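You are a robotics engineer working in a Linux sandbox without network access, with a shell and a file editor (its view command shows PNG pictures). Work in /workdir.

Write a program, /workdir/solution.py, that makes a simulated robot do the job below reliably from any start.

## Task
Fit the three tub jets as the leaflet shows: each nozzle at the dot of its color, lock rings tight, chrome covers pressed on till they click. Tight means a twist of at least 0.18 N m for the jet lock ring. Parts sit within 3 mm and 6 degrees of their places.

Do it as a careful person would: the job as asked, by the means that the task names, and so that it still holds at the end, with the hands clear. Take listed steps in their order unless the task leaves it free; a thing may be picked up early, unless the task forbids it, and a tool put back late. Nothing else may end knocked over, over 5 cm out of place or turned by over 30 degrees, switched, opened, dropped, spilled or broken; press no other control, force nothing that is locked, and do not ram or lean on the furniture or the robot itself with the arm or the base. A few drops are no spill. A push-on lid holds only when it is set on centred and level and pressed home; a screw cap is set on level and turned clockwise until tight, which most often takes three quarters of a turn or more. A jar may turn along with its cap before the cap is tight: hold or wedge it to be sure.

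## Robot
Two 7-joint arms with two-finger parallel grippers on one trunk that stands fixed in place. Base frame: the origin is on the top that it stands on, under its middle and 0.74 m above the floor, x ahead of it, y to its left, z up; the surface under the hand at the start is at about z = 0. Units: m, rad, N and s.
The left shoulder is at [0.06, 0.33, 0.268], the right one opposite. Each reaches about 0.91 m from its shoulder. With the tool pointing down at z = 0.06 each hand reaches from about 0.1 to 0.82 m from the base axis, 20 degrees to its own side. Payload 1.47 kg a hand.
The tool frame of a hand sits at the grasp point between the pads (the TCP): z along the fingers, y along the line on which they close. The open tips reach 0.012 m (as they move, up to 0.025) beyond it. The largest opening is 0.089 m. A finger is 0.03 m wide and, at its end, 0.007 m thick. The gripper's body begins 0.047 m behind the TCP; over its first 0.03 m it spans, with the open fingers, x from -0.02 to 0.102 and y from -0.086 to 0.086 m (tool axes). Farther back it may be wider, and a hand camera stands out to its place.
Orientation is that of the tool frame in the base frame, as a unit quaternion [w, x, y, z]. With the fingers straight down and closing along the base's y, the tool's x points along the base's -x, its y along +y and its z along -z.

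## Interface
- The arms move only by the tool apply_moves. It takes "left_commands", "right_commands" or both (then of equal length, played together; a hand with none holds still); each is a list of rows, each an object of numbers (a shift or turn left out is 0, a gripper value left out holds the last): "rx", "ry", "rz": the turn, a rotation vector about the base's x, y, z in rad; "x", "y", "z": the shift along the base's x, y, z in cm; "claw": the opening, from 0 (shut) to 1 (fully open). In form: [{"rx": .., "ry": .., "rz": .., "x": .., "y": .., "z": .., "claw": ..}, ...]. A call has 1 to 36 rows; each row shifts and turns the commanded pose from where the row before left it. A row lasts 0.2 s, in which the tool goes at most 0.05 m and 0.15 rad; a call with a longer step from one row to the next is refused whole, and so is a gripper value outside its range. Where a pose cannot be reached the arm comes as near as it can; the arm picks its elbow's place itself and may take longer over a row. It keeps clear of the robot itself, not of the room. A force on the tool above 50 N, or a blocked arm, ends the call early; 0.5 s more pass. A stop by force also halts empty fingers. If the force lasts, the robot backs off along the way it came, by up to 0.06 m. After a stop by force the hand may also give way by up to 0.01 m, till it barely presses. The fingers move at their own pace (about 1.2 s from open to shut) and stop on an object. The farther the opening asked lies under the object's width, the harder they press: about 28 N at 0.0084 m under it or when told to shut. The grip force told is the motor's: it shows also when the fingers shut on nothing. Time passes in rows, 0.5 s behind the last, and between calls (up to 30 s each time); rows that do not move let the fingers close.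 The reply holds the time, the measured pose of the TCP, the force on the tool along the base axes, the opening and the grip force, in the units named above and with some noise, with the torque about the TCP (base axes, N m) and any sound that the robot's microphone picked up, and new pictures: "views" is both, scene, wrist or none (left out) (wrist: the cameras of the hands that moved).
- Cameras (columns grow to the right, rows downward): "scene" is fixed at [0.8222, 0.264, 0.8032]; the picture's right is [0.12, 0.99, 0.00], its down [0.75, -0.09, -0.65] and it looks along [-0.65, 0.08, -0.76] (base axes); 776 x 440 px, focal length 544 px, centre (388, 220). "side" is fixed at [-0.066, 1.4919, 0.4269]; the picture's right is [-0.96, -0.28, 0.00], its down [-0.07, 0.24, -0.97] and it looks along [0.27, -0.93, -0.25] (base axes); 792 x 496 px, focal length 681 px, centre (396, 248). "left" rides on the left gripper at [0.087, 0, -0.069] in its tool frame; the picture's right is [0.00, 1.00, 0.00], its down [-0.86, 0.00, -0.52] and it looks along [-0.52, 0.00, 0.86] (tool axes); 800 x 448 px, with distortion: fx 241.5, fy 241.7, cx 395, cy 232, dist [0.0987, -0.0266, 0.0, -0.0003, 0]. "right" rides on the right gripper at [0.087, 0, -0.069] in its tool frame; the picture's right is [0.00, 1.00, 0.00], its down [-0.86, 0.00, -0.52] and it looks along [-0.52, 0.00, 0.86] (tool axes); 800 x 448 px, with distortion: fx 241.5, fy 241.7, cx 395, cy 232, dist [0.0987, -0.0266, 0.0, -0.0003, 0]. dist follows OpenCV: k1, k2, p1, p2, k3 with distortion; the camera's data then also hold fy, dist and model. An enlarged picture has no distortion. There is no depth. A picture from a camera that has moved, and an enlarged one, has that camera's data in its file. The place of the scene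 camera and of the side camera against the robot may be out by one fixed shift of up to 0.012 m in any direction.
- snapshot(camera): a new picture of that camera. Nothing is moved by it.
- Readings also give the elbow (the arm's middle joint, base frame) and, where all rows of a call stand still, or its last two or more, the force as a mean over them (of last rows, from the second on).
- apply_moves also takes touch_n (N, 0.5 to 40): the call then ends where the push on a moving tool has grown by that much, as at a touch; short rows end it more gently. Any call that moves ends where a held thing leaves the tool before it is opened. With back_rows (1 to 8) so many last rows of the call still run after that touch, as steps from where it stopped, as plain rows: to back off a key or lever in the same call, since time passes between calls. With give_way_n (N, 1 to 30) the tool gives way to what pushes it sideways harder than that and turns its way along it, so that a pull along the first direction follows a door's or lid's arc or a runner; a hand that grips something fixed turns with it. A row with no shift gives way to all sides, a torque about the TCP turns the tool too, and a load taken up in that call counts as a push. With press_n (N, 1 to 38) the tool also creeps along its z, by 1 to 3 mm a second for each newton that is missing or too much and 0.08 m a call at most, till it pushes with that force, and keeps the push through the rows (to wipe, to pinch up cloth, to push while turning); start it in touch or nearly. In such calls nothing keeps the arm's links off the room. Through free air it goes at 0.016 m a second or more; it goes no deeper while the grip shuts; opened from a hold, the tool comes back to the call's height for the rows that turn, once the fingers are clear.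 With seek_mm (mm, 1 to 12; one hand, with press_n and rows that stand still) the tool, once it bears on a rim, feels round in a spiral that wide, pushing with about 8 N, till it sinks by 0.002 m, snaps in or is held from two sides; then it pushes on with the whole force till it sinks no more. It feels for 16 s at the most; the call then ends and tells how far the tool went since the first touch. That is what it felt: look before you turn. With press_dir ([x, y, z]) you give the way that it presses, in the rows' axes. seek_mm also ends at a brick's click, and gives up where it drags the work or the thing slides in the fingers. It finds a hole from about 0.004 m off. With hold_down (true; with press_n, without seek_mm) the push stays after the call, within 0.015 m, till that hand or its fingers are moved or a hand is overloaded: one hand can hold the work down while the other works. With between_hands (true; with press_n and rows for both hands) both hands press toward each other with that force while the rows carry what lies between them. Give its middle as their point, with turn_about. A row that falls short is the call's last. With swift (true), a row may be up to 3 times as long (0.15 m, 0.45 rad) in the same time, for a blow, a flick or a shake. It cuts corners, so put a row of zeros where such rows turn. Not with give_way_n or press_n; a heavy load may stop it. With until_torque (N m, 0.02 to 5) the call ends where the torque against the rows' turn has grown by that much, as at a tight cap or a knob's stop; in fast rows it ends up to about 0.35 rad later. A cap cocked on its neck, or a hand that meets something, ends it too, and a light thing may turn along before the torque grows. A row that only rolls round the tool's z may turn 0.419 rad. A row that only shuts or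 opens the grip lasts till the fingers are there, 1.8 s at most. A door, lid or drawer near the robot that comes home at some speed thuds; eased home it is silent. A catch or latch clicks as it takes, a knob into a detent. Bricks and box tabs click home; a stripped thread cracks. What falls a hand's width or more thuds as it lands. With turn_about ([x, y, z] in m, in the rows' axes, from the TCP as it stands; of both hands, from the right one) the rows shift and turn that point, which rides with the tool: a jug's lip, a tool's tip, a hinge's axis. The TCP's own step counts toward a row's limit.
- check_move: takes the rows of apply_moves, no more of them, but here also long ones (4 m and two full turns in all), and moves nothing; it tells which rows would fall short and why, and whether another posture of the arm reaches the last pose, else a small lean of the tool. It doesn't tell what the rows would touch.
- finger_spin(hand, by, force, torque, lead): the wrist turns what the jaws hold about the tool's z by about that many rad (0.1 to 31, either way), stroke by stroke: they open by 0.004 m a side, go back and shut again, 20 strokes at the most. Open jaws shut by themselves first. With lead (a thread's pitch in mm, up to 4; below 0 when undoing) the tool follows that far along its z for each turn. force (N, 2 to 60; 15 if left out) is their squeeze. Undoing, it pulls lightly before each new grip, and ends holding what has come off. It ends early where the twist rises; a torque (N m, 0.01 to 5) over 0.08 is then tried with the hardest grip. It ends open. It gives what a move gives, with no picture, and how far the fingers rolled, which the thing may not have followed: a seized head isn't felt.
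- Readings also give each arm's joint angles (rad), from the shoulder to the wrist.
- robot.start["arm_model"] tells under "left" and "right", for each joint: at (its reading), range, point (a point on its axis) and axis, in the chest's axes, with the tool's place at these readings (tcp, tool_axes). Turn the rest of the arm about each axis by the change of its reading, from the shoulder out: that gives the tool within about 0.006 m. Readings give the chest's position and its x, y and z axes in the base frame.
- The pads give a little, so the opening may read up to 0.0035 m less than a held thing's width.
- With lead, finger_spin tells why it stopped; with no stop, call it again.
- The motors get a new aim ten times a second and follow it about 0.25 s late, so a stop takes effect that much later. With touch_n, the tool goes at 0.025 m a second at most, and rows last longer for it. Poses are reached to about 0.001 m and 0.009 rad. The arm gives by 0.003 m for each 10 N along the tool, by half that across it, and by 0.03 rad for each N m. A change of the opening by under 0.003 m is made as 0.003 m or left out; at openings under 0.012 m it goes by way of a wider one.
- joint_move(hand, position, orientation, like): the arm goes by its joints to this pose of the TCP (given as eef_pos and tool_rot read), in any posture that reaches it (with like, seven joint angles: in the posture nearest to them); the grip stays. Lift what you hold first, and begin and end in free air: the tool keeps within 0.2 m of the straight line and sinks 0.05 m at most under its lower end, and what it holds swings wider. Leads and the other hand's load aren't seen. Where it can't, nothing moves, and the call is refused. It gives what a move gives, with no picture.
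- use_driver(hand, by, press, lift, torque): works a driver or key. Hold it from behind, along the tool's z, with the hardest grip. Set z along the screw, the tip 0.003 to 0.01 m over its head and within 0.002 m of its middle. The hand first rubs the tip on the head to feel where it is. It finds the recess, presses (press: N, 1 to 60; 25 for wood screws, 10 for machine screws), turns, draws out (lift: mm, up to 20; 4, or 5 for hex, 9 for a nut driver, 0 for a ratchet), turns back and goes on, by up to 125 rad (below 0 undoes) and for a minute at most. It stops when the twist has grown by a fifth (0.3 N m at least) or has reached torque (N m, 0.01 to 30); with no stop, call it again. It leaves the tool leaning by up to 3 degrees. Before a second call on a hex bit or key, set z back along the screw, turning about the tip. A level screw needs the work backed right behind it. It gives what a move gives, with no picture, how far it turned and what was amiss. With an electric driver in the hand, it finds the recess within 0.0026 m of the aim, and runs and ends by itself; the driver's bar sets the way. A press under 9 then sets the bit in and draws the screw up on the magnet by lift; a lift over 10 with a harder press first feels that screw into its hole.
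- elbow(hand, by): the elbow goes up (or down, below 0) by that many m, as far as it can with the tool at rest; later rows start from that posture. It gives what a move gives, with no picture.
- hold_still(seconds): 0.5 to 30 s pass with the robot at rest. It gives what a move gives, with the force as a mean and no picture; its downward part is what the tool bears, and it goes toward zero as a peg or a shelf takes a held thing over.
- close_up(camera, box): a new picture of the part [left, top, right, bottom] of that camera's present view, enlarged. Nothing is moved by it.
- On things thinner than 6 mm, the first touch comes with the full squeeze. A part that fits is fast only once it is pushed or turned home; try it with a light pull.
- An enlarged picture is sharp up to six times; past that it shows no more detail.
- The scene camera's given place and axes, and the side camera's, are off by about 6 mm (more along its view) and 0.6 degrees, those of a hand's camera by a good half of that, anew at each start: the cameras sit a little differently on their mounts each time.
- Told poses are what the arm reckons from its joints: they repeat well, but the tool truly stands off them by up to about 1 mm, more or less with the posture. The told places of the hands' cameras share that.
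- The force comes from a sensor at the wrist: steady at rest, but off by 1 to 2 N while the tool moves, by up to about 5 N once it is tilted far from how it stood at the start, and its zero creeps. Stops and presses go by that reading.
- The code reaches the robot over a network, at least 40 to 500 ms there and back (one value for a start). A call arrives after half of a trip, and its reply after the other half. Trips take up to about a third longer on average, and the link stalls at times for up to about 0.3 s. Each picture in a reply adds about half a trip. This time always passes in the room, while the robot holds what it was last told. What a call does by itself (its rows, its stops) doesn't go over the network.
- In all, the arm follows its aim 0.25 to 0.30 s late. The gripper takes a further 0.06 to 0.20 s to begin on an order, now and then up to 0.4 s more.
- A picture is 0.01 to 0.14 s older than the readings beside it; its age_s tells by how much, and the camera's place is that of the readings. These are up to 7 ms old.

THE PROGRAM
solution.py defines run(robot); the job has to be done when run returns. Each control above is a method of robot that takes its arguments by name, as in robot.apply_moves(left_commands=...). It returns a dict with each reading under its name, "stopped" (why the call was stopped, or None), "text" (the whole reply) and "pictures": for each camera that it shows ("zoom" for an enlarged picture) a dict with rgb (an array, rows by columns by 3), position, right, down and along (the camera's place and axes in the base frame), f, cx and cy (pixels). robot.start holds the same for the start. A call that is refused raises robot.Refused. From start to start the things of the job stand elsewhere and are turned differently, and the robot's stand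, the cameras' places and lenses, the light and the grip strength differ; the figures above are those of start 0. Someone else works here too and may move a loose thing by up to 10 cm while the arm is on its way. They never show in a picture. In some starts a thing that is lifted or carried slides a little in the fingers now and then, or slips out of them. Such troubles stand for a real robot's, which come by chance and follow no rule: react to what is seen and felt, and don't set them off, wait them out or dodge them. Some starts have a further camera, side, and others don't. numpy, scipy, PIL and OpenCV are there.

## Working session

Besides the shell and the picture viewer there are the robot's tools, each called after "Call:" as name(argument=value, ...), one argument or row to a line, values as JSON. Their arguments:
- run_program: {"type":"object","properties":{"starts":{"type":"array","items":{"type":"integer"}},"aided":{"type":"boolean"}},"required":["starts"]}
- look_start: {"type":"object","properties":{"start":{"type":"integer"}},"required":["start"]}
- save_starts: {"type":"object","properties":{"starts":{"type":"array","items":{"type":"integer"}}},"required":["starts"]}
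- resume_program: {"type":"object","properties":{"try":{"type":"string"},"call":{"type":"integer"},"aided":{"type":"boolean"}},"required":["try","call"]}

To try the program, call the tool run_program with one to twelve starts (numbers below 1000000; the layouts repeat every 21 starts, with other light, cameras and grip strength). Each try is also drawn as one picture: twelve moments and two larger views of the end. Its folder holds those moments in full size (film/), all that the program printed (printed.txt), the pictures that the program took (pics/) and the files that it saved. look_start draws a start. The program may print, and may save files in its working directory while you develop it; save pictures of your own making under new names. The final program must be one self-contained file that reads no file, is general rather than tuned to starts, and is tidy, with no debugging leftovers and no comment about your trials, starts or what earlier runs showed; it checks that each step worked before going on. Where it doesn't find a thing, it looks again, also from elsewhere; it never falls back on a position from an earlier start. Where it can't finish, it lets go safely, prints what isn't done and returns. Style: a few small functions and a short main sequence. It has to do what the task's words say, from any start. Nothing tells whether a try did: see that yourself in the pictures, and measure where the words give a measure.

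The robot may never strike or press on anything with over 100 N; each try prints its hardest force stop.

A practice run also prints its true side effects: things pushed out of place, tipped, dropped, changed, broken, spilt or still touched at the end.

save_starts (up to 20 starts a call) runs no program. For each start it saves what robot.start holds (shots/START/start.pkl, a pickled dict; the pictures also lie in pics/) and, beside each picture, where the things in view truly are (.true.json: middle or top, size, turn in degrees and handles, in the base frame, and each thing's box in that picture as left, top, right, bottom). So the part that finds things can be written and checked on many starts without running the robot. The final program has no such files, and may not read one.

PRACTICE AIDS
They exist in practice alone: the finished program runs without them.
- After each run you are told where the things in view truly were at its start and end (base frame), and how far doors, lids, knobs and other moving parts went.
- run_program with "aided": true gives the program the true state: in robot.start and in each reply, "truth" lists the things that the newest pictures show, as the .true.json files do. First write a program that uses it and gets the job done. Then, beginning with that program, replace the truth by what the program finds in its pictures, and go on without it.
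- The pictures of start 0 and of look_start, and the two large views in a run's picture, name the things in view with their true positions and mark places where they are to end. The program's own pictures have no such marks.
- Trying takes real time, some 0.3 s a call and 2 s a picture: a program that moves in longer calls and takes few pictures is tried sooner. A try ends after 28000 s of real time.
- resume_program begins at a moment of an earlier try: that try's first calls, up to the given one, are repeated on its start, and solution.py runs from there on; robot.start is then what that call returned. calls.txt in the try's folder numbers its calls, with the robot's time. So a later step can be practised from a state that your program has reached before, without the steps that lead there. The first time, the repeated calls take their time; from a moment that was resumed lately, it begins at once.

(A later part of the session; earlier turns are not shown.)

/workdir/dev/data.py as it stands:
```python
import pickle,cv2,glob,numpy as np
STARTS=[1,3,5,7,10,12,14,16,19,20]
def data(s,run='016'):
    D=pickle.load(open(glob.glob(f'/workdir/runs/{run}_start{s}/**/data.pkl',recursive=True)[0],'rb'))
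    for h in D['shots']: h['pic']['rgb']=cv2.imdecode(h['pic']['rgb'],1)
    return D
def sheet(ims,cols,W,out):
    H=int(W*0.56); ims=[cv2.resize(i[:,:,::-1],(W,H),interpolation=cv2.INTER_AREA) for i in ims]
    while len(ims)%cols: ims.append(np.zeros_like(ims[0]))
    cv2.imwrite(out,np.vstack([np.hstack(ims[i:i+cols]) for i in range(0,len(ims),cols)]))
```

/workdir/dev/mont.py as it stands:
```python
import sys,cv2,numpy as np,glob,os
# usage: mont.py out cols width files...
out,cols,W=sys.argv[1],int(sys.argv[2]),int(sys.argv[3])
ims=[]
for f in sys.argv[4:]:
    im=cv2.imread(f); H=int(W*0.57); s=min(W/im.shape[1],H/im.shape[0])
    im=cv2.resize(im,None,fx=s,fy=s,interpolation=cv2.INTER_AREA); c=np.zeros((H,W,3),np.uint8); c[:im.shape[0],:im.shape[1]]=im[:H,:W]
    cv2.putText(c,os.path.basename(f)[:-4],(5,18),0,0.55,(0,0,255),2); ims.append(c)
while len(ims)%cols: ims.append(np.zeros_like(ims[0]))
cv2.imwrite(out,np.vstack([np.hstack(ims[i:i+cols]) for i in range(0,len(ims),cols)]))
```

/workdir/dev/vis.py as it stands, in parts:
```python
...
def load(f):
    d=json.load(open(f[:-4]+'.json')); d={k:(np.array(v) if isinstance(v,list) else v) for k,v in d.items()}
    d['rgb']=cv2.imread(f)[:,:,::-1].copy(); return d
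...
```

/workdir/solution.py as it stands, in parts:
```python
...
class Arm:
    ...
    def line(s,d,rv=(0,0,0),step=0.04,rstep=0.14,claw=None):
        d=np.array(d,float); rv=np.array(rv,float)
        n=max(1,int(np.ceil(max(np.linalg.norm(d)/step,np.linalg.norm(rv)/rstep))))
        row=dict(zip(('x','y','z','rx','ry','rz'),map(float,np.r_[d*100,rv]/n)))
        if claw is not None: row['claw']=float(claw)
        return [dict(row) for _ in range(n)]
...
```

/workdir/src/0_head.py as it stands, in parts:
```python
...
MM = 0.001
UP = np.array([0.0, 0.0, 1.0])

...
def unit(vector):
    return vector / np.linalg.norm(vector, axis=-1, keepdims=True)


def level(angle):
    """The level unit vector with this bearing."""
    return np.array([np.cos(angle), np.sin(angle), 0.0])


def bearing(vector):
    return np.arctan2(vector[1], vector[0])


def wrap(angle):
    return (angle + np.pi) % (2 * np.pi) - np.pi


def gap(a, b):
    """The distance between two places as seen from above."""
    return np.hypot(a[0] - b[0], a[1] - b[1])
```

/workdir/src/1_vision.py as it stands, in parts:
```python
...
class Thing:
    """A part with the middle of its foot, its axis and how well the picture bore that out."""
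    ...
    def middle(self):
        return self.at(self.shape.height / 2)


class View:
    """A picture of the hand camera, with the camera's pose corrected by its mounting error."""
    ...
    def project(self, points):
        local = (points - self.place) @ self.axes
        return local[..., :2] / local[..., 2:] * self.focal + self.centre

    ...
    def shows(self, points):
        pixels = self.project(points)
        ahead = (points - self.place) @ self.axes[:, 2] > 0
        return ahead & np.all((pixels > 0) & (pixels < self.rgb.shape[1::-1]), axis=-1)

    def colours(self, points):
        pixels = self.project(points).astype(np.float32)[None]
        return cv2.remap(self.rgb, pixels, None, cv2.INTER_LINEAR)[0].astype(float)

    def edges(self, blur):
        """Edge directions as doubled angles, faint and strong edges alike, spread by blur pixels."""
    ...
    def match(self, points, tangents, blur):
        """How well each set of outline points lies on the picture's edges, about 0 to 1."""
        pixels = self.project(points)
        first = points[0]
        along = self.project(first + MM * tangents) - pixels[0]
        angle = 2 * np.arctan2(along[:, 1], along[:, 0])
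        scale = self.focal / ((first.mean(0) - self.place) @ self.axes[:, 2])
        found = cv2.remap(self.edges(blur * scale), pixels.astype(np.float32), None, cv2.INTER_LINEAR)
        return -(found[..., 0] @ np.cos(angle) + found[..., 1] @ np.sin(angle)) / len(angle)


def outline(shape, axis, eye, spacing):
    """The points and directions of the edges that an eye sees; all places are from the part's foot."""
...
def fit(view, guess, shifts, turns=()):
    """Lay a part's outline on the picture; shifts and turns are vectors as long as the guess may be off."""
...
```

```bash
cd /workdir && python - <<'E'
s=open('src/1_vision.py').read()
s=s.replace('''        pixels = self.project(points)
        first = points[0]
        along = self.project(first + MM * tangents) - pixels[0]
''','''        usual = points[len(points) // 2]
        along = self.project(usual + MM * tangents) - self.project(usual)
''').replace("first.mean(0)","usual.mean(0)").replace('''self.edges(blur * scale), pixels.astype(np.float32), None, cv2.INTER_LINEAR)''','''self.edges(blur * scale), self.project(points).astype(np.float32), None, cv2.INTER_LINEAR)''')
s+='''
def search(view, shape, axis, height, middle, reach, step=2.5 * MM):
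    """The best places for a part with this axis and its foot at this height, in a square round middle."""
    side = 25
    grid = (np.indices((side, side, 1)).reshape(3, -1).T - [side // 2, side // 2, 0]) * step
    span = np.arange(-np.ceil(reach / side / step - 0.5), reach / side / step + 0.5) * side * step
    found = []
    for foot in (np.array([middle[0] + x, middle[1] + y, height]) for x in span for y in span):
        if view.shows(foot + grid[::side + 1]).any():
            points, tangents = outline(shape, axis, view.place - foot, 6 * MM)
            scores = view.match(foot + grid[:, None] + points, tangents, 0.4 * step)
            found.append(Thing(shape, foot + grid[scores.argmax()], axis, scores.max()))
    return sorted(found, key=lambda thing: -thing.score)

'''
open('src/1_vision.py','w').write(s)
E
cd dev && cat > s1.py <<'E'
from env import *
M=pickle.load(open('mounts.pkl','rb'))
import collections
R=collections.defaultdict(list)
for s in STARTS[::2]:
    D=data(s)
    for h in [h for h in D['shots'] if h['tag'].startswith('survey')]:
        v=View(h['pic'],M[s][0]); t0=time.time()
        for key,shape,z0 in (('nozzle',NOZZLE,0.007),('lock',RING,0.007),('cover',COVER,0.007),('gasket',GASKET,0.014)):
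            c=[t for t in search(v,shape,UP,z0,v.place,0.45) if t.foot[0]<0.49][:8]
            for k,t in enumerate(c):
                T=fit(v,t,np.eye(3)[:2]*0.003)
                near=[q for q in h['truth'] if gap(q['centre'],T.foot)<0.03 and 'jet' in q['name']]
                lab='clutter' if not near else ('true' if key in near[0]['name'] and gap(near[0]['centre'],T.foot)<0.005 else near[0]['name'].split()[-1]+'~')
                R[key,lab].append((round(T.score,2),round(float(t.score),2),k))
        print(s,h['tag'],round(time.time()-t0,1),end='; ')
print()
for k in sorted(R):
    a=np.array(R[k]); print(k,len(a),'fine',np.percentile(a[:,0],[0,10,50,90,100]),'coarse',np.percentile(a[:,1],[0,10,50,90,100]),'rank',a[:,2].max())
E
time python s1.py
```

```text
1 survey90 1.4; 1 survey45 1.4; 1 survey0 1.5; 1 survey-45 1.5; 5 survey90 1.6; 5 survey45 1.6; 5 survey0 1.7; 5 survey-45 1.6; 10 survey90 1.6; 10 survey45 1.5; 10 survey0 1.4; 10 survey-45 1.4; 14 survey90 1.6; 14 survey45 1.5; 14 survey0 1.5; 14 survey-45 1.5; 19 survey90 1.5; 19 survey45 1.5; 19 survey0 1.6; 19 survey-45 1.4; 
('cover', 'clutter') 27 fine [0.1   0.11  0.13  0.224 0.27 ] coarse [0.12  0.13  0.14  0.268 0.32 ] rank 7.0
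('cover', 'cover~') 1 fine [0.18 0.18 0.18 0.18 0.18] coarse [0.19 0.19 0.19 0.19 0.19] rank 7.0
('cover', 'gasket~') 28 fine [0.23  0.24  0.275 0.35  0.37 ] coarse [0.22  0.27  0.31  0.393 0.43 ] rank 7.0
('cover', 'nozzle~') 5 fine [0.1   0.108 0.12  0.136 0.14 ] coarse [0.14  0.148 0.17  0.242 0.25 ] rank 7.0
('cover', 'panel~') 1 fine [0.26 0.26 0.26 0.26 0.26] coarse [0.32 0.32 0.32 0.32 0.32] rank 7.0
('cover', 'ring~') 63 fine [0.13  0.182 0.28  0.33  0.36 ] coarse [0.14  0.186 0.33  0.388 0.42 ] rank 7.0
('cover', 'true') 35 fine [0.29  0.334 0.39  0.448 0.53 ] coarse [0.21  0.294 0.36  0.446 0.54 ] rank 7.0
('gasket', 'clutter') 41 fine [0.14 0.15 0.22 0.38 0.43] coarse [0.17 0.18 0.25 0.44 0.5 ] rank 7.0
('gasket', 'cover~') 13 fine [0.18  0.184 0.21  0.248 0.26 ] coarse [0.23  0.23  0.24  0.288 0.3  ] rank 7.0
('gasket', 'gasket~') 9 fine [0.22  0.268 0.32  0.492 0.5  ] coarse [0.24  0.256 0.34  0.512 0.56 ] rank 6.0
('gasket', 'nozzle~') 6 fine [0.14  0.15  0.175 0.205 0.21 ] coarse [0.18  0.195 0.225 0.425 0.44 ] rank 7.0
('gasket', 'panel~') 4 fine [0.3   0.312 0.34  0.389 0.41 ] coarse [0.36  0.372 0.405 0.459 0.48 ] rank 6.0
('gasket', 'ring~') 58 fine [0.17 0.25 0.35 0.45 0.47] coarse [0.18  0.267 0.37  0.46  0.5  ] rank 7.0
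('gasket', 'true') 29 fine [0.44  0.448 0.55  0.642 0.7  ] coarse [0.38  0.436 0.51  0.596 0.66 ] rank 5.0
('lock', 'clutter') 28 fine [0.14  0.15  0.17  0.303 0.34 ] coarse [0.17  0.18  0.205 0.356 0.4  ] rank 7.0
('lock', 'cover~') 19 fine [0.18  0.188 0.24  0.274 0.33 ] coarse [0.21  0.218 0.26  0.32  0.36 ] rank 7.0
('lock', 'gasket~') 36 fine [0.23 0.31 0.35 0.4  0.44] coarse [0.23  0.28  0.385 0.455 0.49 ] rank 7.0
('lock', 'nozzle~') 16 fine [0.15  0.165 0.21  0.27  0.29 ] coarse [0.18  0.195 0.225 0.315 0.35 ] rank 7.0
('lock', 'panel~') 2 fine [0.24  0.246 0.27  0.294 0.3  ] coarse [0.3   0.302 0.31  0.318 0.32 ] rank 7.0
('lock', 'ring~') 3 fine [0.19  0.2   0.24  0.328 0.35 ] coarse [0.2   0.218 0.29  0.322 0.33 ] rank 6.0
('lock', 'true') 56 fine [0.36 0.66 0.75 0.81 0.86] coarse [0.22  0.275 0.69  0.805 0.91 ] rank 7.0
('nozzle', 'clutter') 43 fine [0.14 0.18 0.2  0.25 0.27] coarse [0.21  0.212 0.24  0.298 0.33 ] rank 7.0
('nozzle', 'cover~') 18 fine [0.16  0.197 0.23  0.262 0.29 ] coarse [0.23  0.23  0.265 0.326 0.36 ] rank 7.0
('nozzle', 'gasket~') 17 fine [0.16  0.196 0.23  0.274 0.28 ] coarse [0.21  0.216 0.24  0.29  0.3  ] rank 7.0
('nozzle', 'nozzle~') 8 fine [0.2   0.221 0.25  0.34  0.34 ] coarse [0.24  0.247 0.27  0.341 0.39 ] rank 6.0
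('nozzle', 'panel~') 4 fine [0.24  0.243 0.27  0.297 0.3  ] coarse [0.27  0.279 0.315 0.344 0.35 ] rank 7.0
('nozzle', 'ring~') 30 fine [0.22  0.258 0.31  0.34  0.36 ] coarse [0.25  0.27  0.325 0.362 0.4  ] rank 7.0
('nozzle', 'true') 40 fine [0.27  0.309 0.39  0.492 0.55 ] coarse [0.25  0.279 0.375 0.491 0.54 ] rank 7.0
real	0m31.539s
user	0m31.318s
sys	0m0.082s
```

```bash
cd /workdir/dev && cat > s2.py <<'E'
from env import *
M=pickle.load(open('mounts.pkl','rb'))
import collections
R=collections.defaultdict(list)
for s in STARTS:
    D=data(s)
    for h in [h for h in D['shots'] if h['tag'].startswith('over')]:
        v=View(h['pic'],M[s][0]); t0=time.time()
        for key,shape,z0 in (('nozzle',NOZZLE,0.007),('lock',RING,0.007),('cover',COVER,0.007),('gasket',GASKET,0.014)):
            c=[t for t in search(v,shape,UP,z0,h['p'],0.25,0.002) if t.foot[0]<0.49 and v.shows(t.middle+np.array([[0.02,0,0],[-0.02,0,0],[0,0.02,0],[0,-0.02,0]])).all()][:5]
            for k,t in enumerate(c):
                T=fit(v,t,np.vstack([np.eye(3)[:2]*0.002,unit(v.place-t.middle)*0.008]))
                near=sorted([q for q in h['truth'] if gap(q['centre'],T.foot)<0.04 and 'jet' in q['name']],key=lambda q:gap(q['centre'],T.foot))
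                lab='clutter' if not near else ('true' if key in near[0]['name'] and gap(near[0]['centre'],T.foot)<0.005 else near[0]['name'].split()[-1]+'~')
                R[key,lab].append((round(T.score,2),round(float(t.score),2),k))
    print(s,round(time.time()-t0,1),end='; ')
print()
for k in sorted(R):
    a=np.array(R[k]); print(k,len(a),'fine',np.percentile(a[:,0],[0,10,50,90,100]),'coarse',np.percentile(a[:,1],[0,10,50,90,100]),'rank',a[:,2].max())
E
time python s2.py; python - <<'E'
from data import *
ims=[]
for s in (1,16):
    D=data(s); ims+=[h['pic']['rgb'] for h in D['shots'] if h['tag'].startswith('over')]
sheet([ims[i] for i in (0,4,1,5,2,6,3,7)],2,700,'a.png')
E
```

```text
1 0.9; 3 0.9; 5 0.9; 7 0.9; 10 0.8; 12 0.8; 14 0.9; 16 1.0; 19 0.9; 20 0.9; 
('cover', 'clutter') 42 fine [0.07 0.1  0.14 0.17 0.2 ] coarse [0.09  0.112 0.19  0.23  0.26 ] rank 4.0
('cover', 'cover~') 3 fine [0.13  0.14  0.18  0.188 0.19 ] coarse [0.17  0.182 0.23  0.246 0.25 ] rank 4.0
('cover', 'gasket~') 49 fine [0.1  0.19 0.21 0.23 0.25] coarse [0.15  0.21  0.27  0.312 0.34 ] rank 4.0
('cover', 'nozzle~') 16 fine [0.08 0.09 0.13 0.14 0.15] coarse [0.1  0.12 0.15 0.16 0.16] rank 4.0
('cover', 'ring~') 50 fine [0.08  0.168 0.22  0.25  0.29 ] coarse [0.13  0.169 0.27  0.311 0.35 ] rank 4.0
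('cover', 'true') 40 fine [0.18  0.359 0.495 0.571 0.61 ] coarse [0.17  0.268 0.48  0.584 0.69 ] rank 4.0
('gasket', 'clutter') 53 fine [0.1  0.11 0.25 0.34 0.36] coarse [0.13  0.16  0.29  0.428 0.49 ] rank 4.0
('gasket', 'cover~') 34 fine [0.15 0.16 0.19 0.22 0.24] coarse [0.21  0.23  0.27  0.314 0.36 ] rank 4.0
('gasket', 'gasket~') 2 fine [0.15 0.17 0.25 0.33 0.35] coarse [0.21  0.216 0.24  0.264 0.27 ] rank 4.0
('gasket', 'nozzle~') 16 fine [0.11 0.11 0.15 0.16 0.16] coarse [0.16  0.17  0.2   0.235 0.24 ] rank 4.0
('gasket', 'ring~') 47 fine [0.14  0.192 0.3   0.41  0.45 ] coarse [0.17  0.24  0.32  0.394 0.44 ] rank 4.0
('gasket', 'true') 48 fine [0.35 0.55 0.6  0.62 0.66] coarse [0.27  0.397 0.63  0.69  0.73 ] rank 4.0
('lock', 'clutter') 49 fine [0.11  0.13  0.21  0.272 0.37 ] coarse [0.13  0.158 0.28  0.34  0.36 ] rank 4.0
('lock', 'cover~') 33 fine [0.15  0.19  0.23  0.288 0.36 ] coarse [0.21  0.23  0.28  0.328 0.41 ] rank 4.0
('lock', 'gasket~') 49 fine [0.17  0.238 0.3   0.43  0.44 ] coarse [0.21 0.28 0.36 0.41 0.45] rank 4.0
('lock', 'nozzle~') 25 fine [0.11  0.12  0.17  0.196 0.21 ] coarse [0.15  0.15  0.2   0.246 0.3  ] rank 4.0
('lock', 'ring~') 7 fine [0.11  0.122 0.22  0.314 0.35 ] coarse [0.2   0.2   0.21  0.272 0.29 ] rank 4.0
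('lock', 'true') 37 fine [0.55  0.706 0.77  0.79  0.8  ] coarse [0.27  0.368 0.7   0.85  0.86 ] rank 3.0
('nozzle', 'clutter') 27 fine [0.09  0.09  0.13  0.164 0.17 ] coarse [0.12  0.142 0.16  0.212 0.29 ] rank 4.0
('nozzle', 'cover~') 40 fine [0.08  0.11  0.16  0.221 0.26 ] coarse [0.15 0.16 0.21 0.28 0.35] rank 4.0
('nozzle', 'gasket~') 50 fine [0.12  0.139 0.16  0.221 0.25 ] coarse [0.14  0.18  0.205 0.31  0.39 ] rank 4.0
('nozzle', 'nozzle~') 11 fine [0.09 0.13 0.15 0.17 0.18] coarse [0.12 0.17 0.21 0.22 0.24] rank 4.0
('nozzle', 'ring~') 35 fine [0.09  0.138 0.2   0.236 0.26 ] coarse [0.11  0.174 0.24  0.31  0.36 ] rank 4.0
('nozzle', 'true') 37 fine [0.26  0.486 0.56  0.598 0.62 ] coarse [0.25  0.358 0.53  0.66  0.73 ] rank 4.0
real	0m37.821s
user	0m37.186s
sys	0m0.115s
```

View /workdir/dev/a.png

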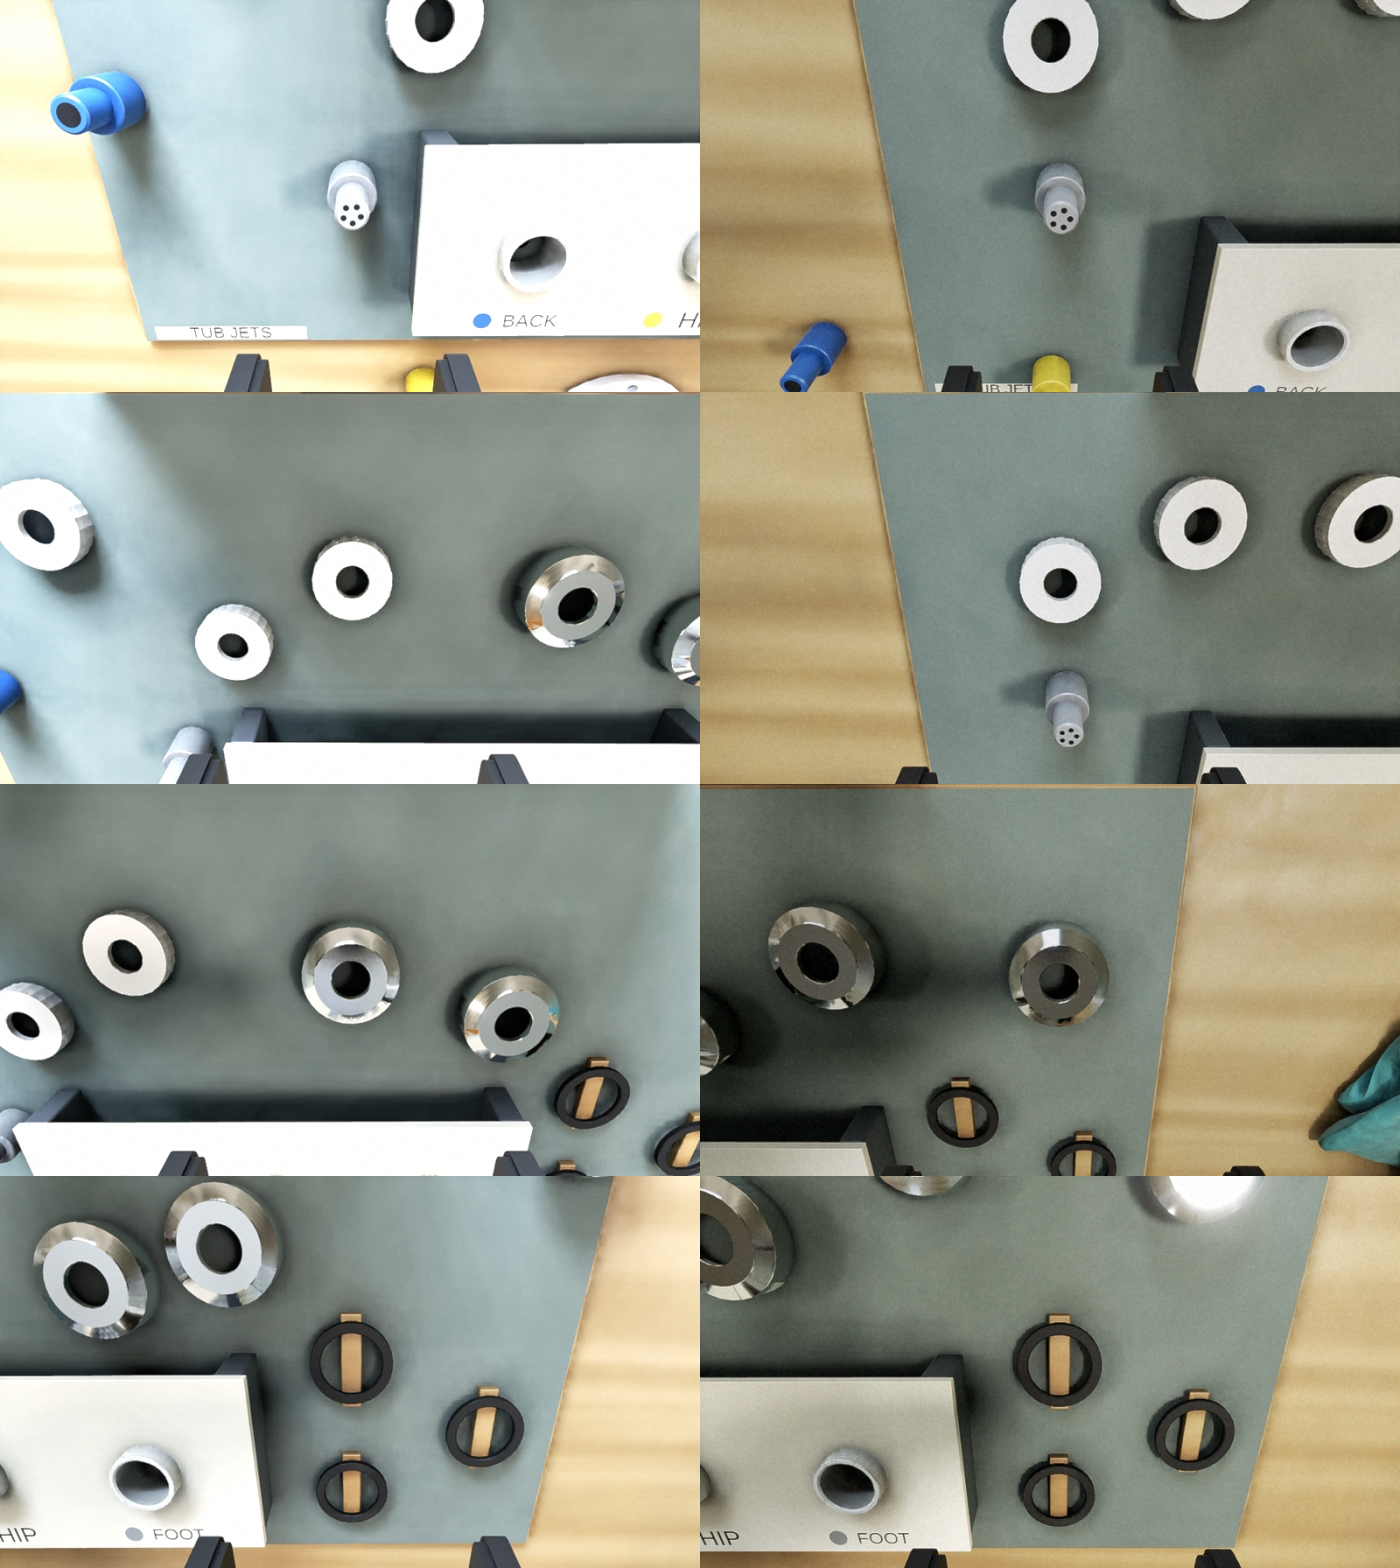

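```bash
cd /workdir && python - <<'E'
import pickle,numpy as np
for s in range(21):
    S=pickle.load(open(f'shots/{s}/start.pkl','rb')); print(s,S['left_eef_pos'],S['left_joint angles'][2],S['left_joint angles'][6],S['right_eef_pos'],S['left_tool_rot'], round(S['pictures']['left']['f']),S['pictures']['left']['rgb'].shape,S['pictures']['left']['cx'],S['pictures']['left']['cy'],S['pictures']['left']['dist'][:2])
print({k:v for k,v in S['pictures']['left'].items() if k!='rgb'})
E
```

```text
0 [0.1862, 0.7104, 0.31] -0.056 1.906 [0.3886, 0.0436, 0.3422] [0.001, -0.001, 1.0, 0.002] 242 (448, 800, 3) 395.0 232.0 [ 0.0987 -0.0266]
1 [0.3687, 0.524, 0.3262] 0.264 2.478 [0.4593, 0.0562, 0.2725] [-0.001, 0.001, 1.0, 0.0] 242 (448, 800, 3) 395.0 232.0 [ 0.0987 -0.0266]
2 [0.3694, 0.4236, 0.3583] 0.37 2.632 [0.3896, 0.0423, 0.3519] [0.002, -0.001, 1.0, 0.0] 242 (448, 800, 3) 395.0 232.0 [ 0.0987 -0.0266]
3 [0.3666, 0.4045, 0.3046] 0.271 2.747 [0.3889, 0.0492, 0.3364] [0.0, -0.001, 1.0, 0.0] 242 (448, 800, 3) 395.0 232.0 [ 0.0987 -0.0266]
4 [0.3843, 0.5437, 0.3774] 0.283 2.478 [0.4617, 0.0266, 0.3197] [0.0, 0.0, 1.0, 0.0] 242 (448, 800, 3) 395.0 232.0 [ 0.0987 -0.0266]
5 [0.3402, 0.5241, 0.3772] 0.229 2.428 [0.4627, 0.0021, 0.3747] [0.0, 0.0, 1.0, 0.0] 242 (448, 800, 3) 395.0 232.0 [ 0.0987 -0.0266]
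6 [0.3514, 0.3937, 0.3249] 0.298 2.724 [0.3911, 0.0221, 0.3741] [0.0, 0.001, 1.0, 0.0] 242 (448, 800, 3) 395.0 232.0 [ 0.0987 -0.0266]
7 [0.376, 0.5189, 0.3082] 0.072 2.578 [0.4627, 0.0099, 0.3204] [0.0, 0.0, 1.0, 0.0] 242 (448, 800, 3) 395.0 232.0 [ 0.0987 -0.0266]
8 [0.3838, 0.4342, 0.3492] 0.353 2.66 [0.3869, 0.0591, 0.2903] [0.0, -0.003, 1.0, -0.001] 242 (448, 800, 3) 395.0 232.0 [ 0.0987 -0.0266]
9 [0.1866, 0.7098, 0.3663] -0.042 1.901 [0.4626, 0.0034, 0.3129] [0.0, 0.0, 1.0, 0.0] 242 (448, 800, 3) 395.0 232.0 [ 0.0987 -0.0266]
10 [0.406, 0.5052, 0.3305] 0.22 2.608 [0.4554, 0.0809, 0.2806] [0.0, 0.0, 1.0, 0.0] 242 (448, 800, 3) 395.0 232.0 [ 0.0987 -0.0266]
11 [0.4255, 0.4387, 0.2701] 0.518 2.679 [0.3901, 0.0335, 0.3585] [0.0, 0.0, 1.0, 0.0] 242 (448, 800, 3) 395.0 232.0 [ 0.0987 -0.0266]
12 [0.0685, 0.7302, 0.2897] -0.031 1.599 [0.3172, 0.0439, 0.377] [0.0, 0.0, 1.0, 0.0] 242 (448, 800, 3) 395.0 232.0 [ 0.0987 -0.0266]
13 [0.3599, 0.5297, 0.313] 0.258 2.45 [0.3867, 0.0604, 0.3054] [-0.001, 0.001, 1.0, 0.0] 242 (448, 800, 3) 395.0 232.0 [ 0.0987 -0.0266]
14 [0.3965, 0.4127, 0.3496] 0.382 2.717 [0.3859, 0.0665, 0.3634] [0.001, 0.001, 1.0, 0.001] 242 (448, 800, 3) 395.0 232.0 [ 0.0987 -0.0266]
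15 [0.3443, 0.4855, 0.3532] 0.176 2.545 [0.4623, 0.011, 0.3675] [0.0, 0.0, 1.0, 0.0] 242 (448, 800, 3) 395.0 232.0 [ 0.0987 -0.0266]
16 [0.3143, 0.4312, 0.3772] 0.319 2.496 [0.3859, 0.0646, 0.3509] [0.0, 0.0, 1.0, -0.001] 242 (448, 800, 3) 395.0 232.0 [ 0.0987 -0.0266]
17 [0.1864, 0.71, 0.3613] -0.031 1.899 [0.4623, 0.0194, 0.3349] [0.0, 0.0, 1.0, 0.0] 242 (448, 800, 3) 395.0 232.0 [ 0.0987 -0.0266]
18 [0.3205, 0.4249, 0.3772] 0.354 2.498 [0.3856, 0.0672, 0.3589] [0.0, 0.0, 1.0, 0.0] 242 (448, 800, 3) 395.0 232.0 [ 0.0987 -0.0266]
19 [0.4216, 0.4828, 0.2884] 0.384 2.632 [0.3887, 0.0485, 0.2942] [0.0, 0.0, 1.0, 0.0] 242 (448, 800, 3) 395.0 232.0 [ 0.0987 -0.0266]
20 [0.4243, 0.442, 0.3455] 0.312 2.742 [0.3887, 0.0478, 0.3254] [0.001, 0.0, 1.0, 0.001] 242 (448, 800, 3) 395.0 232.0 [ 0.0987 -0.0266]
{'position': array([0.3366, 0.442 , 0.4145]), 'right': array([-6.e-04,  1.e+00, -5.e-04]), 'down': array([8.551e-01, 8.000e-04, 5.184e-01]), 'along': array([ 5.184e-01, -2.000e-04, -8.551e-01]), 'f': 241.5, 'cx': 395.0, 'cy': 232.0, 'fy': 241.7, 'dist': array([ 0.0987, -0.0266,  0.    , -0.0003,  0.    ]), 'model': 'radial', 'age_s': 0.121}
```

```bash
cd /workdir && cat > src/2_hand.py <<'E'

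# ---------------------------------------------------------------- moving

def tool_axes(heading, lean):
    """Fingers down with the camera toward the heading, then leant about the closing line."""
    front = level(heading)
    return Rotation.from_matrix(np.column_stack([front, np.cross(front, UP), -UP])) * Rotation.from_rotvec([0, lean, 0])


def tip_reach(opening):
    """How far the fingertips reach beyond the TCP."""
    return np.sqrt(0.055 ** 2 - (opening / 2 - 0.009) ** 2) - 0.030


def row(shift, turn=(0, 0, 0)):
    return dict(zip(("x", "y", "z", "rx", "ry", "rz"), map(float, [*(100 * np.asarray(shift)), *turn])))


class Hand:
    """The left hand; place, heading and lean are the pose that it is commanded to."""

    def __init__(self, robot):
        self.robot, self.reading, self.mount = robot, robot.start, np.zeros(6)
        self.base = np.array(robot.start["arm_model"]["left"]["point"][0]) * [1, 1, 0]
        self.adopt_pose()
        self.lens = robot.start["pictures"]["left"]
        seen = View(self.lens, self.mount)
        self.eye = self.axes.inv().apply(seen.place - self.place)
        self.eye_axes = self.axes.inv() * Rotation.from_matrix(seen.axes)

    @property
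    def tcp(self):
        return np.array(self.reading["left_eef_pos"])

    @property
    def opening(self):
        return self.reading["left_grip_width"]

    def adopt_pose(self):
        """Go on from the measured pose."""
        self.place = self.tcp
        self.axes = Rotation.from_quat(np.roll(self.reading["left_tool_rot"], -1))
        _, closing, fingers = self.axes.as_matrix().T
        self.heading = bearing(closing) + np.pi / 2
        self.lean = np.arctan2(fingers @ level(self.heading), -fingers[2])

    def path(self, place, heading, lean, step, twist=0.14):
        """Rows that lead to a pose in an arc round the arm's base, the wrist turning the way it can."""
        def polar(place, heading, lean):
            around = bearing(place - self.base)
            return np.array([gap(place, self.base), around, place[2], wrap(heading - around), lean])

        start, end = polar(self.place, self.heading, self.lean), polar(place, heading, lean)
        wrist = self.reading["left_joint angles"][6]
        start[3] = wrist + wrap(start[3] - wrist)
        change = end - start
        length = np.linalg.norm(change[:3] * [1, max(start[0], end[0]), 1])
        count = int(max(length / step, np.hypot(change[1] + change[3], change[4]) / twist)) + 1
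        rows, last, last_axes = [], self.place, self.axes
        for radius, around, height, wrist, tilt in np.linspace(start, end, count + 1)[1:]:
            spot, axes = self.base + radius * level(around) + height * UP, tool_axes(around + wrist, tilt)
            rows.append(row(spot - last, (axes * last_axes.inv()).as_rotvec()))
            last, last_axes = spot, axes
        return rows

    def move(self, place, heading=None, lean=None, step=40 * MM, opening=None, **options):
        """Go to a pose; False if the hand was stopped or fell short."""
        place = np.array(place, float)
        heading, lean = self.heading if heading is None else heading, self.lean if lean is None else lean
        rows = self.path(place, heading, lean, step) + [row(np.zeros(3))]
        if opening is not None:
            rows[0]["claw"] = opening / WIDEST
        for part in np.array_split(rows, len(rows) // 37 + 1):
            self.reading = self.robot.apply_moves(left_commands=list(part), **options)
            if self.reading["stopped"]:
                break
        if self.reading["stopped"] or np.linalg.norm(self.tcp - place) > 3 * MM:
            self.adopt_pose()
            return False
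        self.place = place + 0.3 * (self.tcp - place)
        self.heading, self.lean, self.axes = heading, lean, tool_axes(heading, lean)
        return True

    def reaches(self, place, heading, lean):
        rows = self.path(place, heading, lean, step=60 * MM, twist=0.4)
        return "every row is in reach" in self.robot.check_move(left_commands=rows)["text"]

    def grip(self, opening):
        self.reading = self.robot.apply_moves(left_commands=[{"claw": opening / WIDEST}])

    def look(self, spot, half):
        """An enlarged picture that reaches half above and below the spot."""
        local = self.eye_axes.inv().apply(self.axes.inv().apply(spot - self.place) - self.eye)
        lens, size = self.lens, np.array(self.lens["rgb"].shape[1::-1])
        ray = local[:2] / local[2]
        ray *= np.polyval([*lens["dist"][1::-1], 1], ray @ ray)
        extent = min(lens["f"] * half / local[2] / size[1], 0.5) * size
        middle = np.clip(ray * lens["f"] + [lens["cx"], lens["cy"]], extent, size - extent)
        box = [int(edge) for edge in (*(middle - extent), *(middle + extent))]
        return View(self.robot.close_up(camera="left", box=box)["pictures"]["zoom"], self.mount)

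E
sed -i 's/^UP = np.array(\[0.0, 0.0, 1.0\])/&\nWIDEST = 0.089/' src/0_head.py
cat > dev/x1.py <<'E'
def run(robot):
    np.set_printoptions(precision=3, suppress=True)
    robot.apply_moves(right_commands=[row((np.array([0.30,-0.30,0.36])-robot.start['right_eef_pos'])/10)]*10)
    H=Hand(robot); print(H.base,H.eye,H.eye_axes.as_rotvec())
    H.move([0.16,0.55,0.2],np.radians(66),0,opening=0.04)
    print(H.reading['left_joint angles'],H.reading['clock'])
    for p in ((0.108,0.438),(0.116,0.491),(0.162,0.489),(0.109,0.53)):
        az=bearing(np.array(p)-H.base[:2])
        for z in (0.19,0.058):
            out=''
            for dh in (-90,-45,0,45,90):
                for lean in (0,-0.2,-0.4,-0.6):
                    out+='Y' if H.reaches(np.r_[p,z],az+np.radians(dh),lean) else '.'
                out+=' '
            print(p,round(gap(p,H.base),3),z,out)
    for p,z,h,l in (((0.108,0.438),0.058,66,0),((0.108,0.438),0.058,66,-0.3),((0.078,0.499),0.031,0,0.785),((0.075,0.585),0.031,0,0.785),((0.276,0.78),0.031,-90,0.785)):
        print(p,h,l,robot.check_move(left_commands=H.path(np.r_[p,z],np.radians(h),l,0.06,0.4))['text'][:500])
    H.move([0.40,0.35,0.15],np.radians(0),0,opening=0.06)
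    robot.close_up(camera='scene',box=[240,120,540,290])
    H.move([0.40,0.35,0.15],np.radians(-90),0)
    robot.close_up(camera='scene',box=[240,120,540,290])
E
cat > dev/build.sh <<'E'
#!/bin/bash
# no argument: the plain program; with an argument: the library parts plus that dev file
cd /workdir
if [ -z "$1" ]; then cat src/*.py > solution.py; else cat src/*.py dev/$1 > solution.py; fi
E
chmod +x dev/build.sh; dev/build.sh x1.py
```

```text
(no output)
```

Call:
run_program(
  starts=[6],
  aided=true,
)

```text
start 6: the program ran to its end; ended at 20 s after 171 calls; force stops 0; side effects: none; picture: runs/017_start6/film.png
truly, at the start (base frame, m): blue jet nozzle middle [0.195, 0.656, 0.035], turned 29.0 degrees; jet gasket middle [0.213, 0.135, 0.017], turned -90.0 degrees; yellow jet nozzle middle [0.108, 0.438, 0.028], turned 43.0 degrees; jet gasket middle [0.258, 0.05, 0.017], turned -90.0 degrees; grey jet nozzle middle [0.196, 0.564, 0.035], turned -50.0 degrees; jet gasket middle [0.303, 0.135, 0.017], turned -90.0 degrees; jet lock ring middle [0.403, 0.6, 0.015], turned -90.0 degrees; chrome jet cover middle [0.403, 0.28, 0.021], turned -90.0 degrees; jet lock ring middle [0.368, 0.53, 0.015], turned 172.0 degrees; chrome jet cover middle [0.403, 0.19, 0.021], turned -90.0 degrees; jet lock ring middle [0.361, 0.404, 0.015], turned 3.0 degrees; chrome jet cover middle [0.378, 0.075, 0.021], turned -137.0 degrees; jet panel middle [0.253, 0.35, 0.039], turned -90.0 degrees; tub jets board middle [0.328, 0.35, 0.007], turned -90.0 degrees; tub jets leaflet middle [0.6, 0.35, 0.133], turned -90.0 degrees; teal pajama top middle [0.31, -0.228, 0.022], its own corners (two of the hem, then the upper outer ends) [[0.333, -0.279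, 0.003], [0.304, -0.224, 0.002], [0.372, -0.196, 0.001], [0.195, -0.272, 0.002]], the middle of its top edge [0.275, -0.183, 0.002], 22% lying open
truly, at the end (base frame, m): blue jet nozzle middle [0.195, 0.656, 0.035], turned 29.0 degrees; jet gasket middle [0.213, 0.135, 0.017], turned -90.0 degrees; yellow jet nozzle middle [0.108, 0.438, 0.028], turned 43.0 degrees; jet gasket middle [0.258, 0.05, 0.017], turned -90.0 degrees; grey jet nozzle middle [0.196, 0.564, 0.035], turned -50.0 degrees; jet gasket middle [0.303, 0.135, 0.017], turned -90.0 degrees; jet lock ring middle [0.403, 0.6, 0.015], turned -90.0 degrees; chrome jet cover middle [0.403, 0.28, 0.021], turned -90.0 degrees; jet lock ring middle [0.368, 0.53, 0.015], turned 172.0 degrees; chrome jet cover middle [0.403, 0.19, 0.021], turned -90.0 degrees; jet lock ring middle [0.361, 0.404, 0.015], turned 3.0 degrees; chrome jet cover middle [0.378, 0.075, 0.021], turned -137.0 degrees; tub jets board middle [0.328, 0.35, 0.007], turned -90.0 degrees; jet panel middle [0.253, 0.35, 0.039], turned -90.0 degrees; tub jets leaflet middle [0.6, 0.35, 0.133], turned -90.0 degrees; teal pajama top middle [0.31, -0.228, 0.022], its own corners (two of the hem, then the upper outer ends) [[0.333, -0.279, 0.003], [0.304, -0.224, 0.002], [0.372, -0.196, 0.001], [0.195, -0.272, 0.002]], the middle of its top edge [0.275, -0.183, 0.002], 22% lying open
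[0.06 0.33 0.  ] [ 0.088  0.    -0.069] [-0.425 -0.426  1.528]
[-0.461, -0.986, -0.574, 2.758, -0.485, 1.321, 0.48] 6.5
(0.108, 0.438) 0.118 0.19 .... .YYY .YYY YYYY .... 
(0.108, 0.438) 0.118 0.058 .... .YYY .YYY ..YY .... 
(0.116, 0.491) 0.17 0.19 YYYY YYYY YYYY YYYY YYYY 
(0.116, 0.491) 0.17 0.058 YYYY YYYY YYYY YYYY YYYY 
(0.162, 0.489) 0.189 0.19 YYYY YYYY YYYY YYYY YYYY 
(0.162, 0.489) 0.189 0.058 YYYY YYYY YYYY YYYY YYYY 
(0.109, 0.53) 0.206 0.19 YYYY YYYY YYYY YYYY YYYY 
(0.109, 0.53) 0.206 0.058 YYYY YYYY YYYY YYYY YYYY 
(0.108, 0.438) 66 0 left hand would fall short: row 4 (row 4: joint 2, 4 at its end (1 is at the shoulder); short by 0.044 m and 0.0 rad; no clear posture reaches the last pose from here; it does with the tool turned by [-0.244, -0.087, 0.0] rad about the base axes)
(0.108, 0.438) 66 -0.3 every row is in reach
(0.078, 0.499) 0 0.785 left hand would fall short: row 2, 3, 4 (row 2: joint 2, 4 at its end (1 is at the shoulder); short by 0.007 m and 0.052 rad; another posture of the arm reaches the last pose)
(0.075, 0.585) 0 0.785 every row is in reach
(0.276, 0.78) -90 0.785 every row is in reach
```

```bash
cd /workdir && ls runs/017_start6/pics && python dev/mont.py dev/a.png 2 780 $(ls runs/017_start6/pics/*zoom*.png)
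```

```text
000_left.json
000_left.png
000_right.json
000_right.png
000_scene.json
000_scene.png
000_side.json
000_side.png
172_zoom.json
172_zoom.png
174_zoom.json
174_zoom.png
```

View /workdir/dev/a.png

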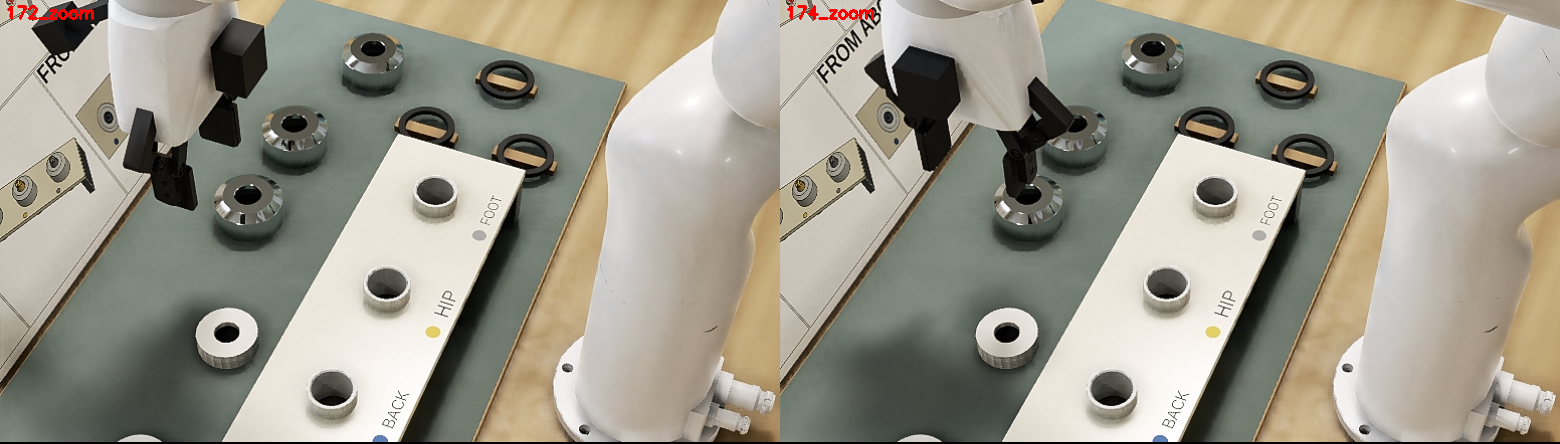

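```bash
cd /workdir/dev && cat > k1.py <<'E'
from env import *
M=pickle.load(open('mounts.pkl','rb'))
for s in STARTS:
    D=data(s); m,S=M[s]; h=[h for h in D['shots'] if h['tag']=='calib'][0]; v=View(h['pic'],m); out=f'{s:2d} '
    for dy in (0.1,0,-0.1):
        c=search(v,DOT,UP,0.057,S+[0,dy],0.05,0.001); c=[t for t in c if 0.028<gap(t.foot,S+[0,dy])<0.052]
        rgb=v.colours(c[0].foot[None])[0]; out+=f"{np.round((c[0].foot[:2]-S-[0,dy])*1000)} {c[0].score:.2f}/{c[1].score:.2f} {np.log(rgb[2]/rgb[0]):.2f} | "
    h=D['shots'][0]; v=View(h['pic'],m)
    for t in sorted(h['truth'],key=lambda t:t['name']):
        if 'nozzle' in t['name']:
            rgb=np.median(v.colours(t['centre']+np.linspace(-.02,.015,8)[:,None]*UP*(t['tilt']==0)),0)+10; out+=f"{t['name'][:3]} {np.log(rgb[2]/rgb[0]):.2f} "
    print(out)
E
python k1.py
```

```text
 1 [-44.  20.] 0.88/0.41 1.11 | [-44.  20.] 0.99/0.38 -0.70 | [-44.  20.] 0.71/0.43 0.04 | blu 1.05 gre -0.05 yel -1.17 
 3 [-44.  20.] 0.77/0.45 1.25 | [-44.  20.] 0.92/0.37 -1.01 | [-44.  20.] 0.68/0.43 0.07 | blu 0.87 gre 0.02 yel -0.86 
 5 [-44.  20.] 0.86/0.39 1.18 | [-44.  20.] 1.02/0.34 -0.94 | [-44.  20.] 0.78/0.49 0.02 | blu 1.11 gre -0.05 yel -1.30 
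 7 [-44.  20.] 0.83/0.47 1.14 | [-44.  20.] 0.95/0.34 -0.95 | [-44.  20.] 0.74/0.44 -0.04 | blu 1.11 gre -0.21 yel -1.50 
10 [-44.  20.] 0.74/0.41 0.99 | [-44.  20.] 0.92/0.40 -0.95 | [-44.  20.] 0.67/0.45 -0.01 | blu 0.57 gre -0.11 yel -1.23 
12 [-44.  20.] 0.78/0.45 1.08 | [-44.  20.] 0.93/0.36 -0.91 | [-44.  20.] 0.75/0.45 -0.02 | blu 0.97 gre -0.09 yel -1.34 
14 [-44.  20.] 0.68/0.45 1.23 | [-44.  20.] 0.86/0.33 -0.89 | [-44.  20.] 0.67/0.49 0.05 | blu 1.03 gre -0.12 yel -0.69 
16 [-45.  20.] 0.73/0.42 1.24 | [-44.  20.] 0.86/0.36 -0.96 | [-44.  20.] 0.63/0.45 -0.03 | blu 0.69 gre -0.12 yel -1.39 
19 [-44.  20.] 0.86/0.44 1.19 | [-44.  20.] 0.97/0.37 -1.06 | [-44.  20.] 0.77/0.42 0.07 | blu 0.99 gre -0.08 yel -0.77 
20 [-44.  20.] 0.83/0.47 1.03 | [-44.  20.] 0.93/0.34 -0.99 | [-44.  20.] 0.72/0.44 -0.04 | blu 0.69 gre -0.20 yel -1.93 
```

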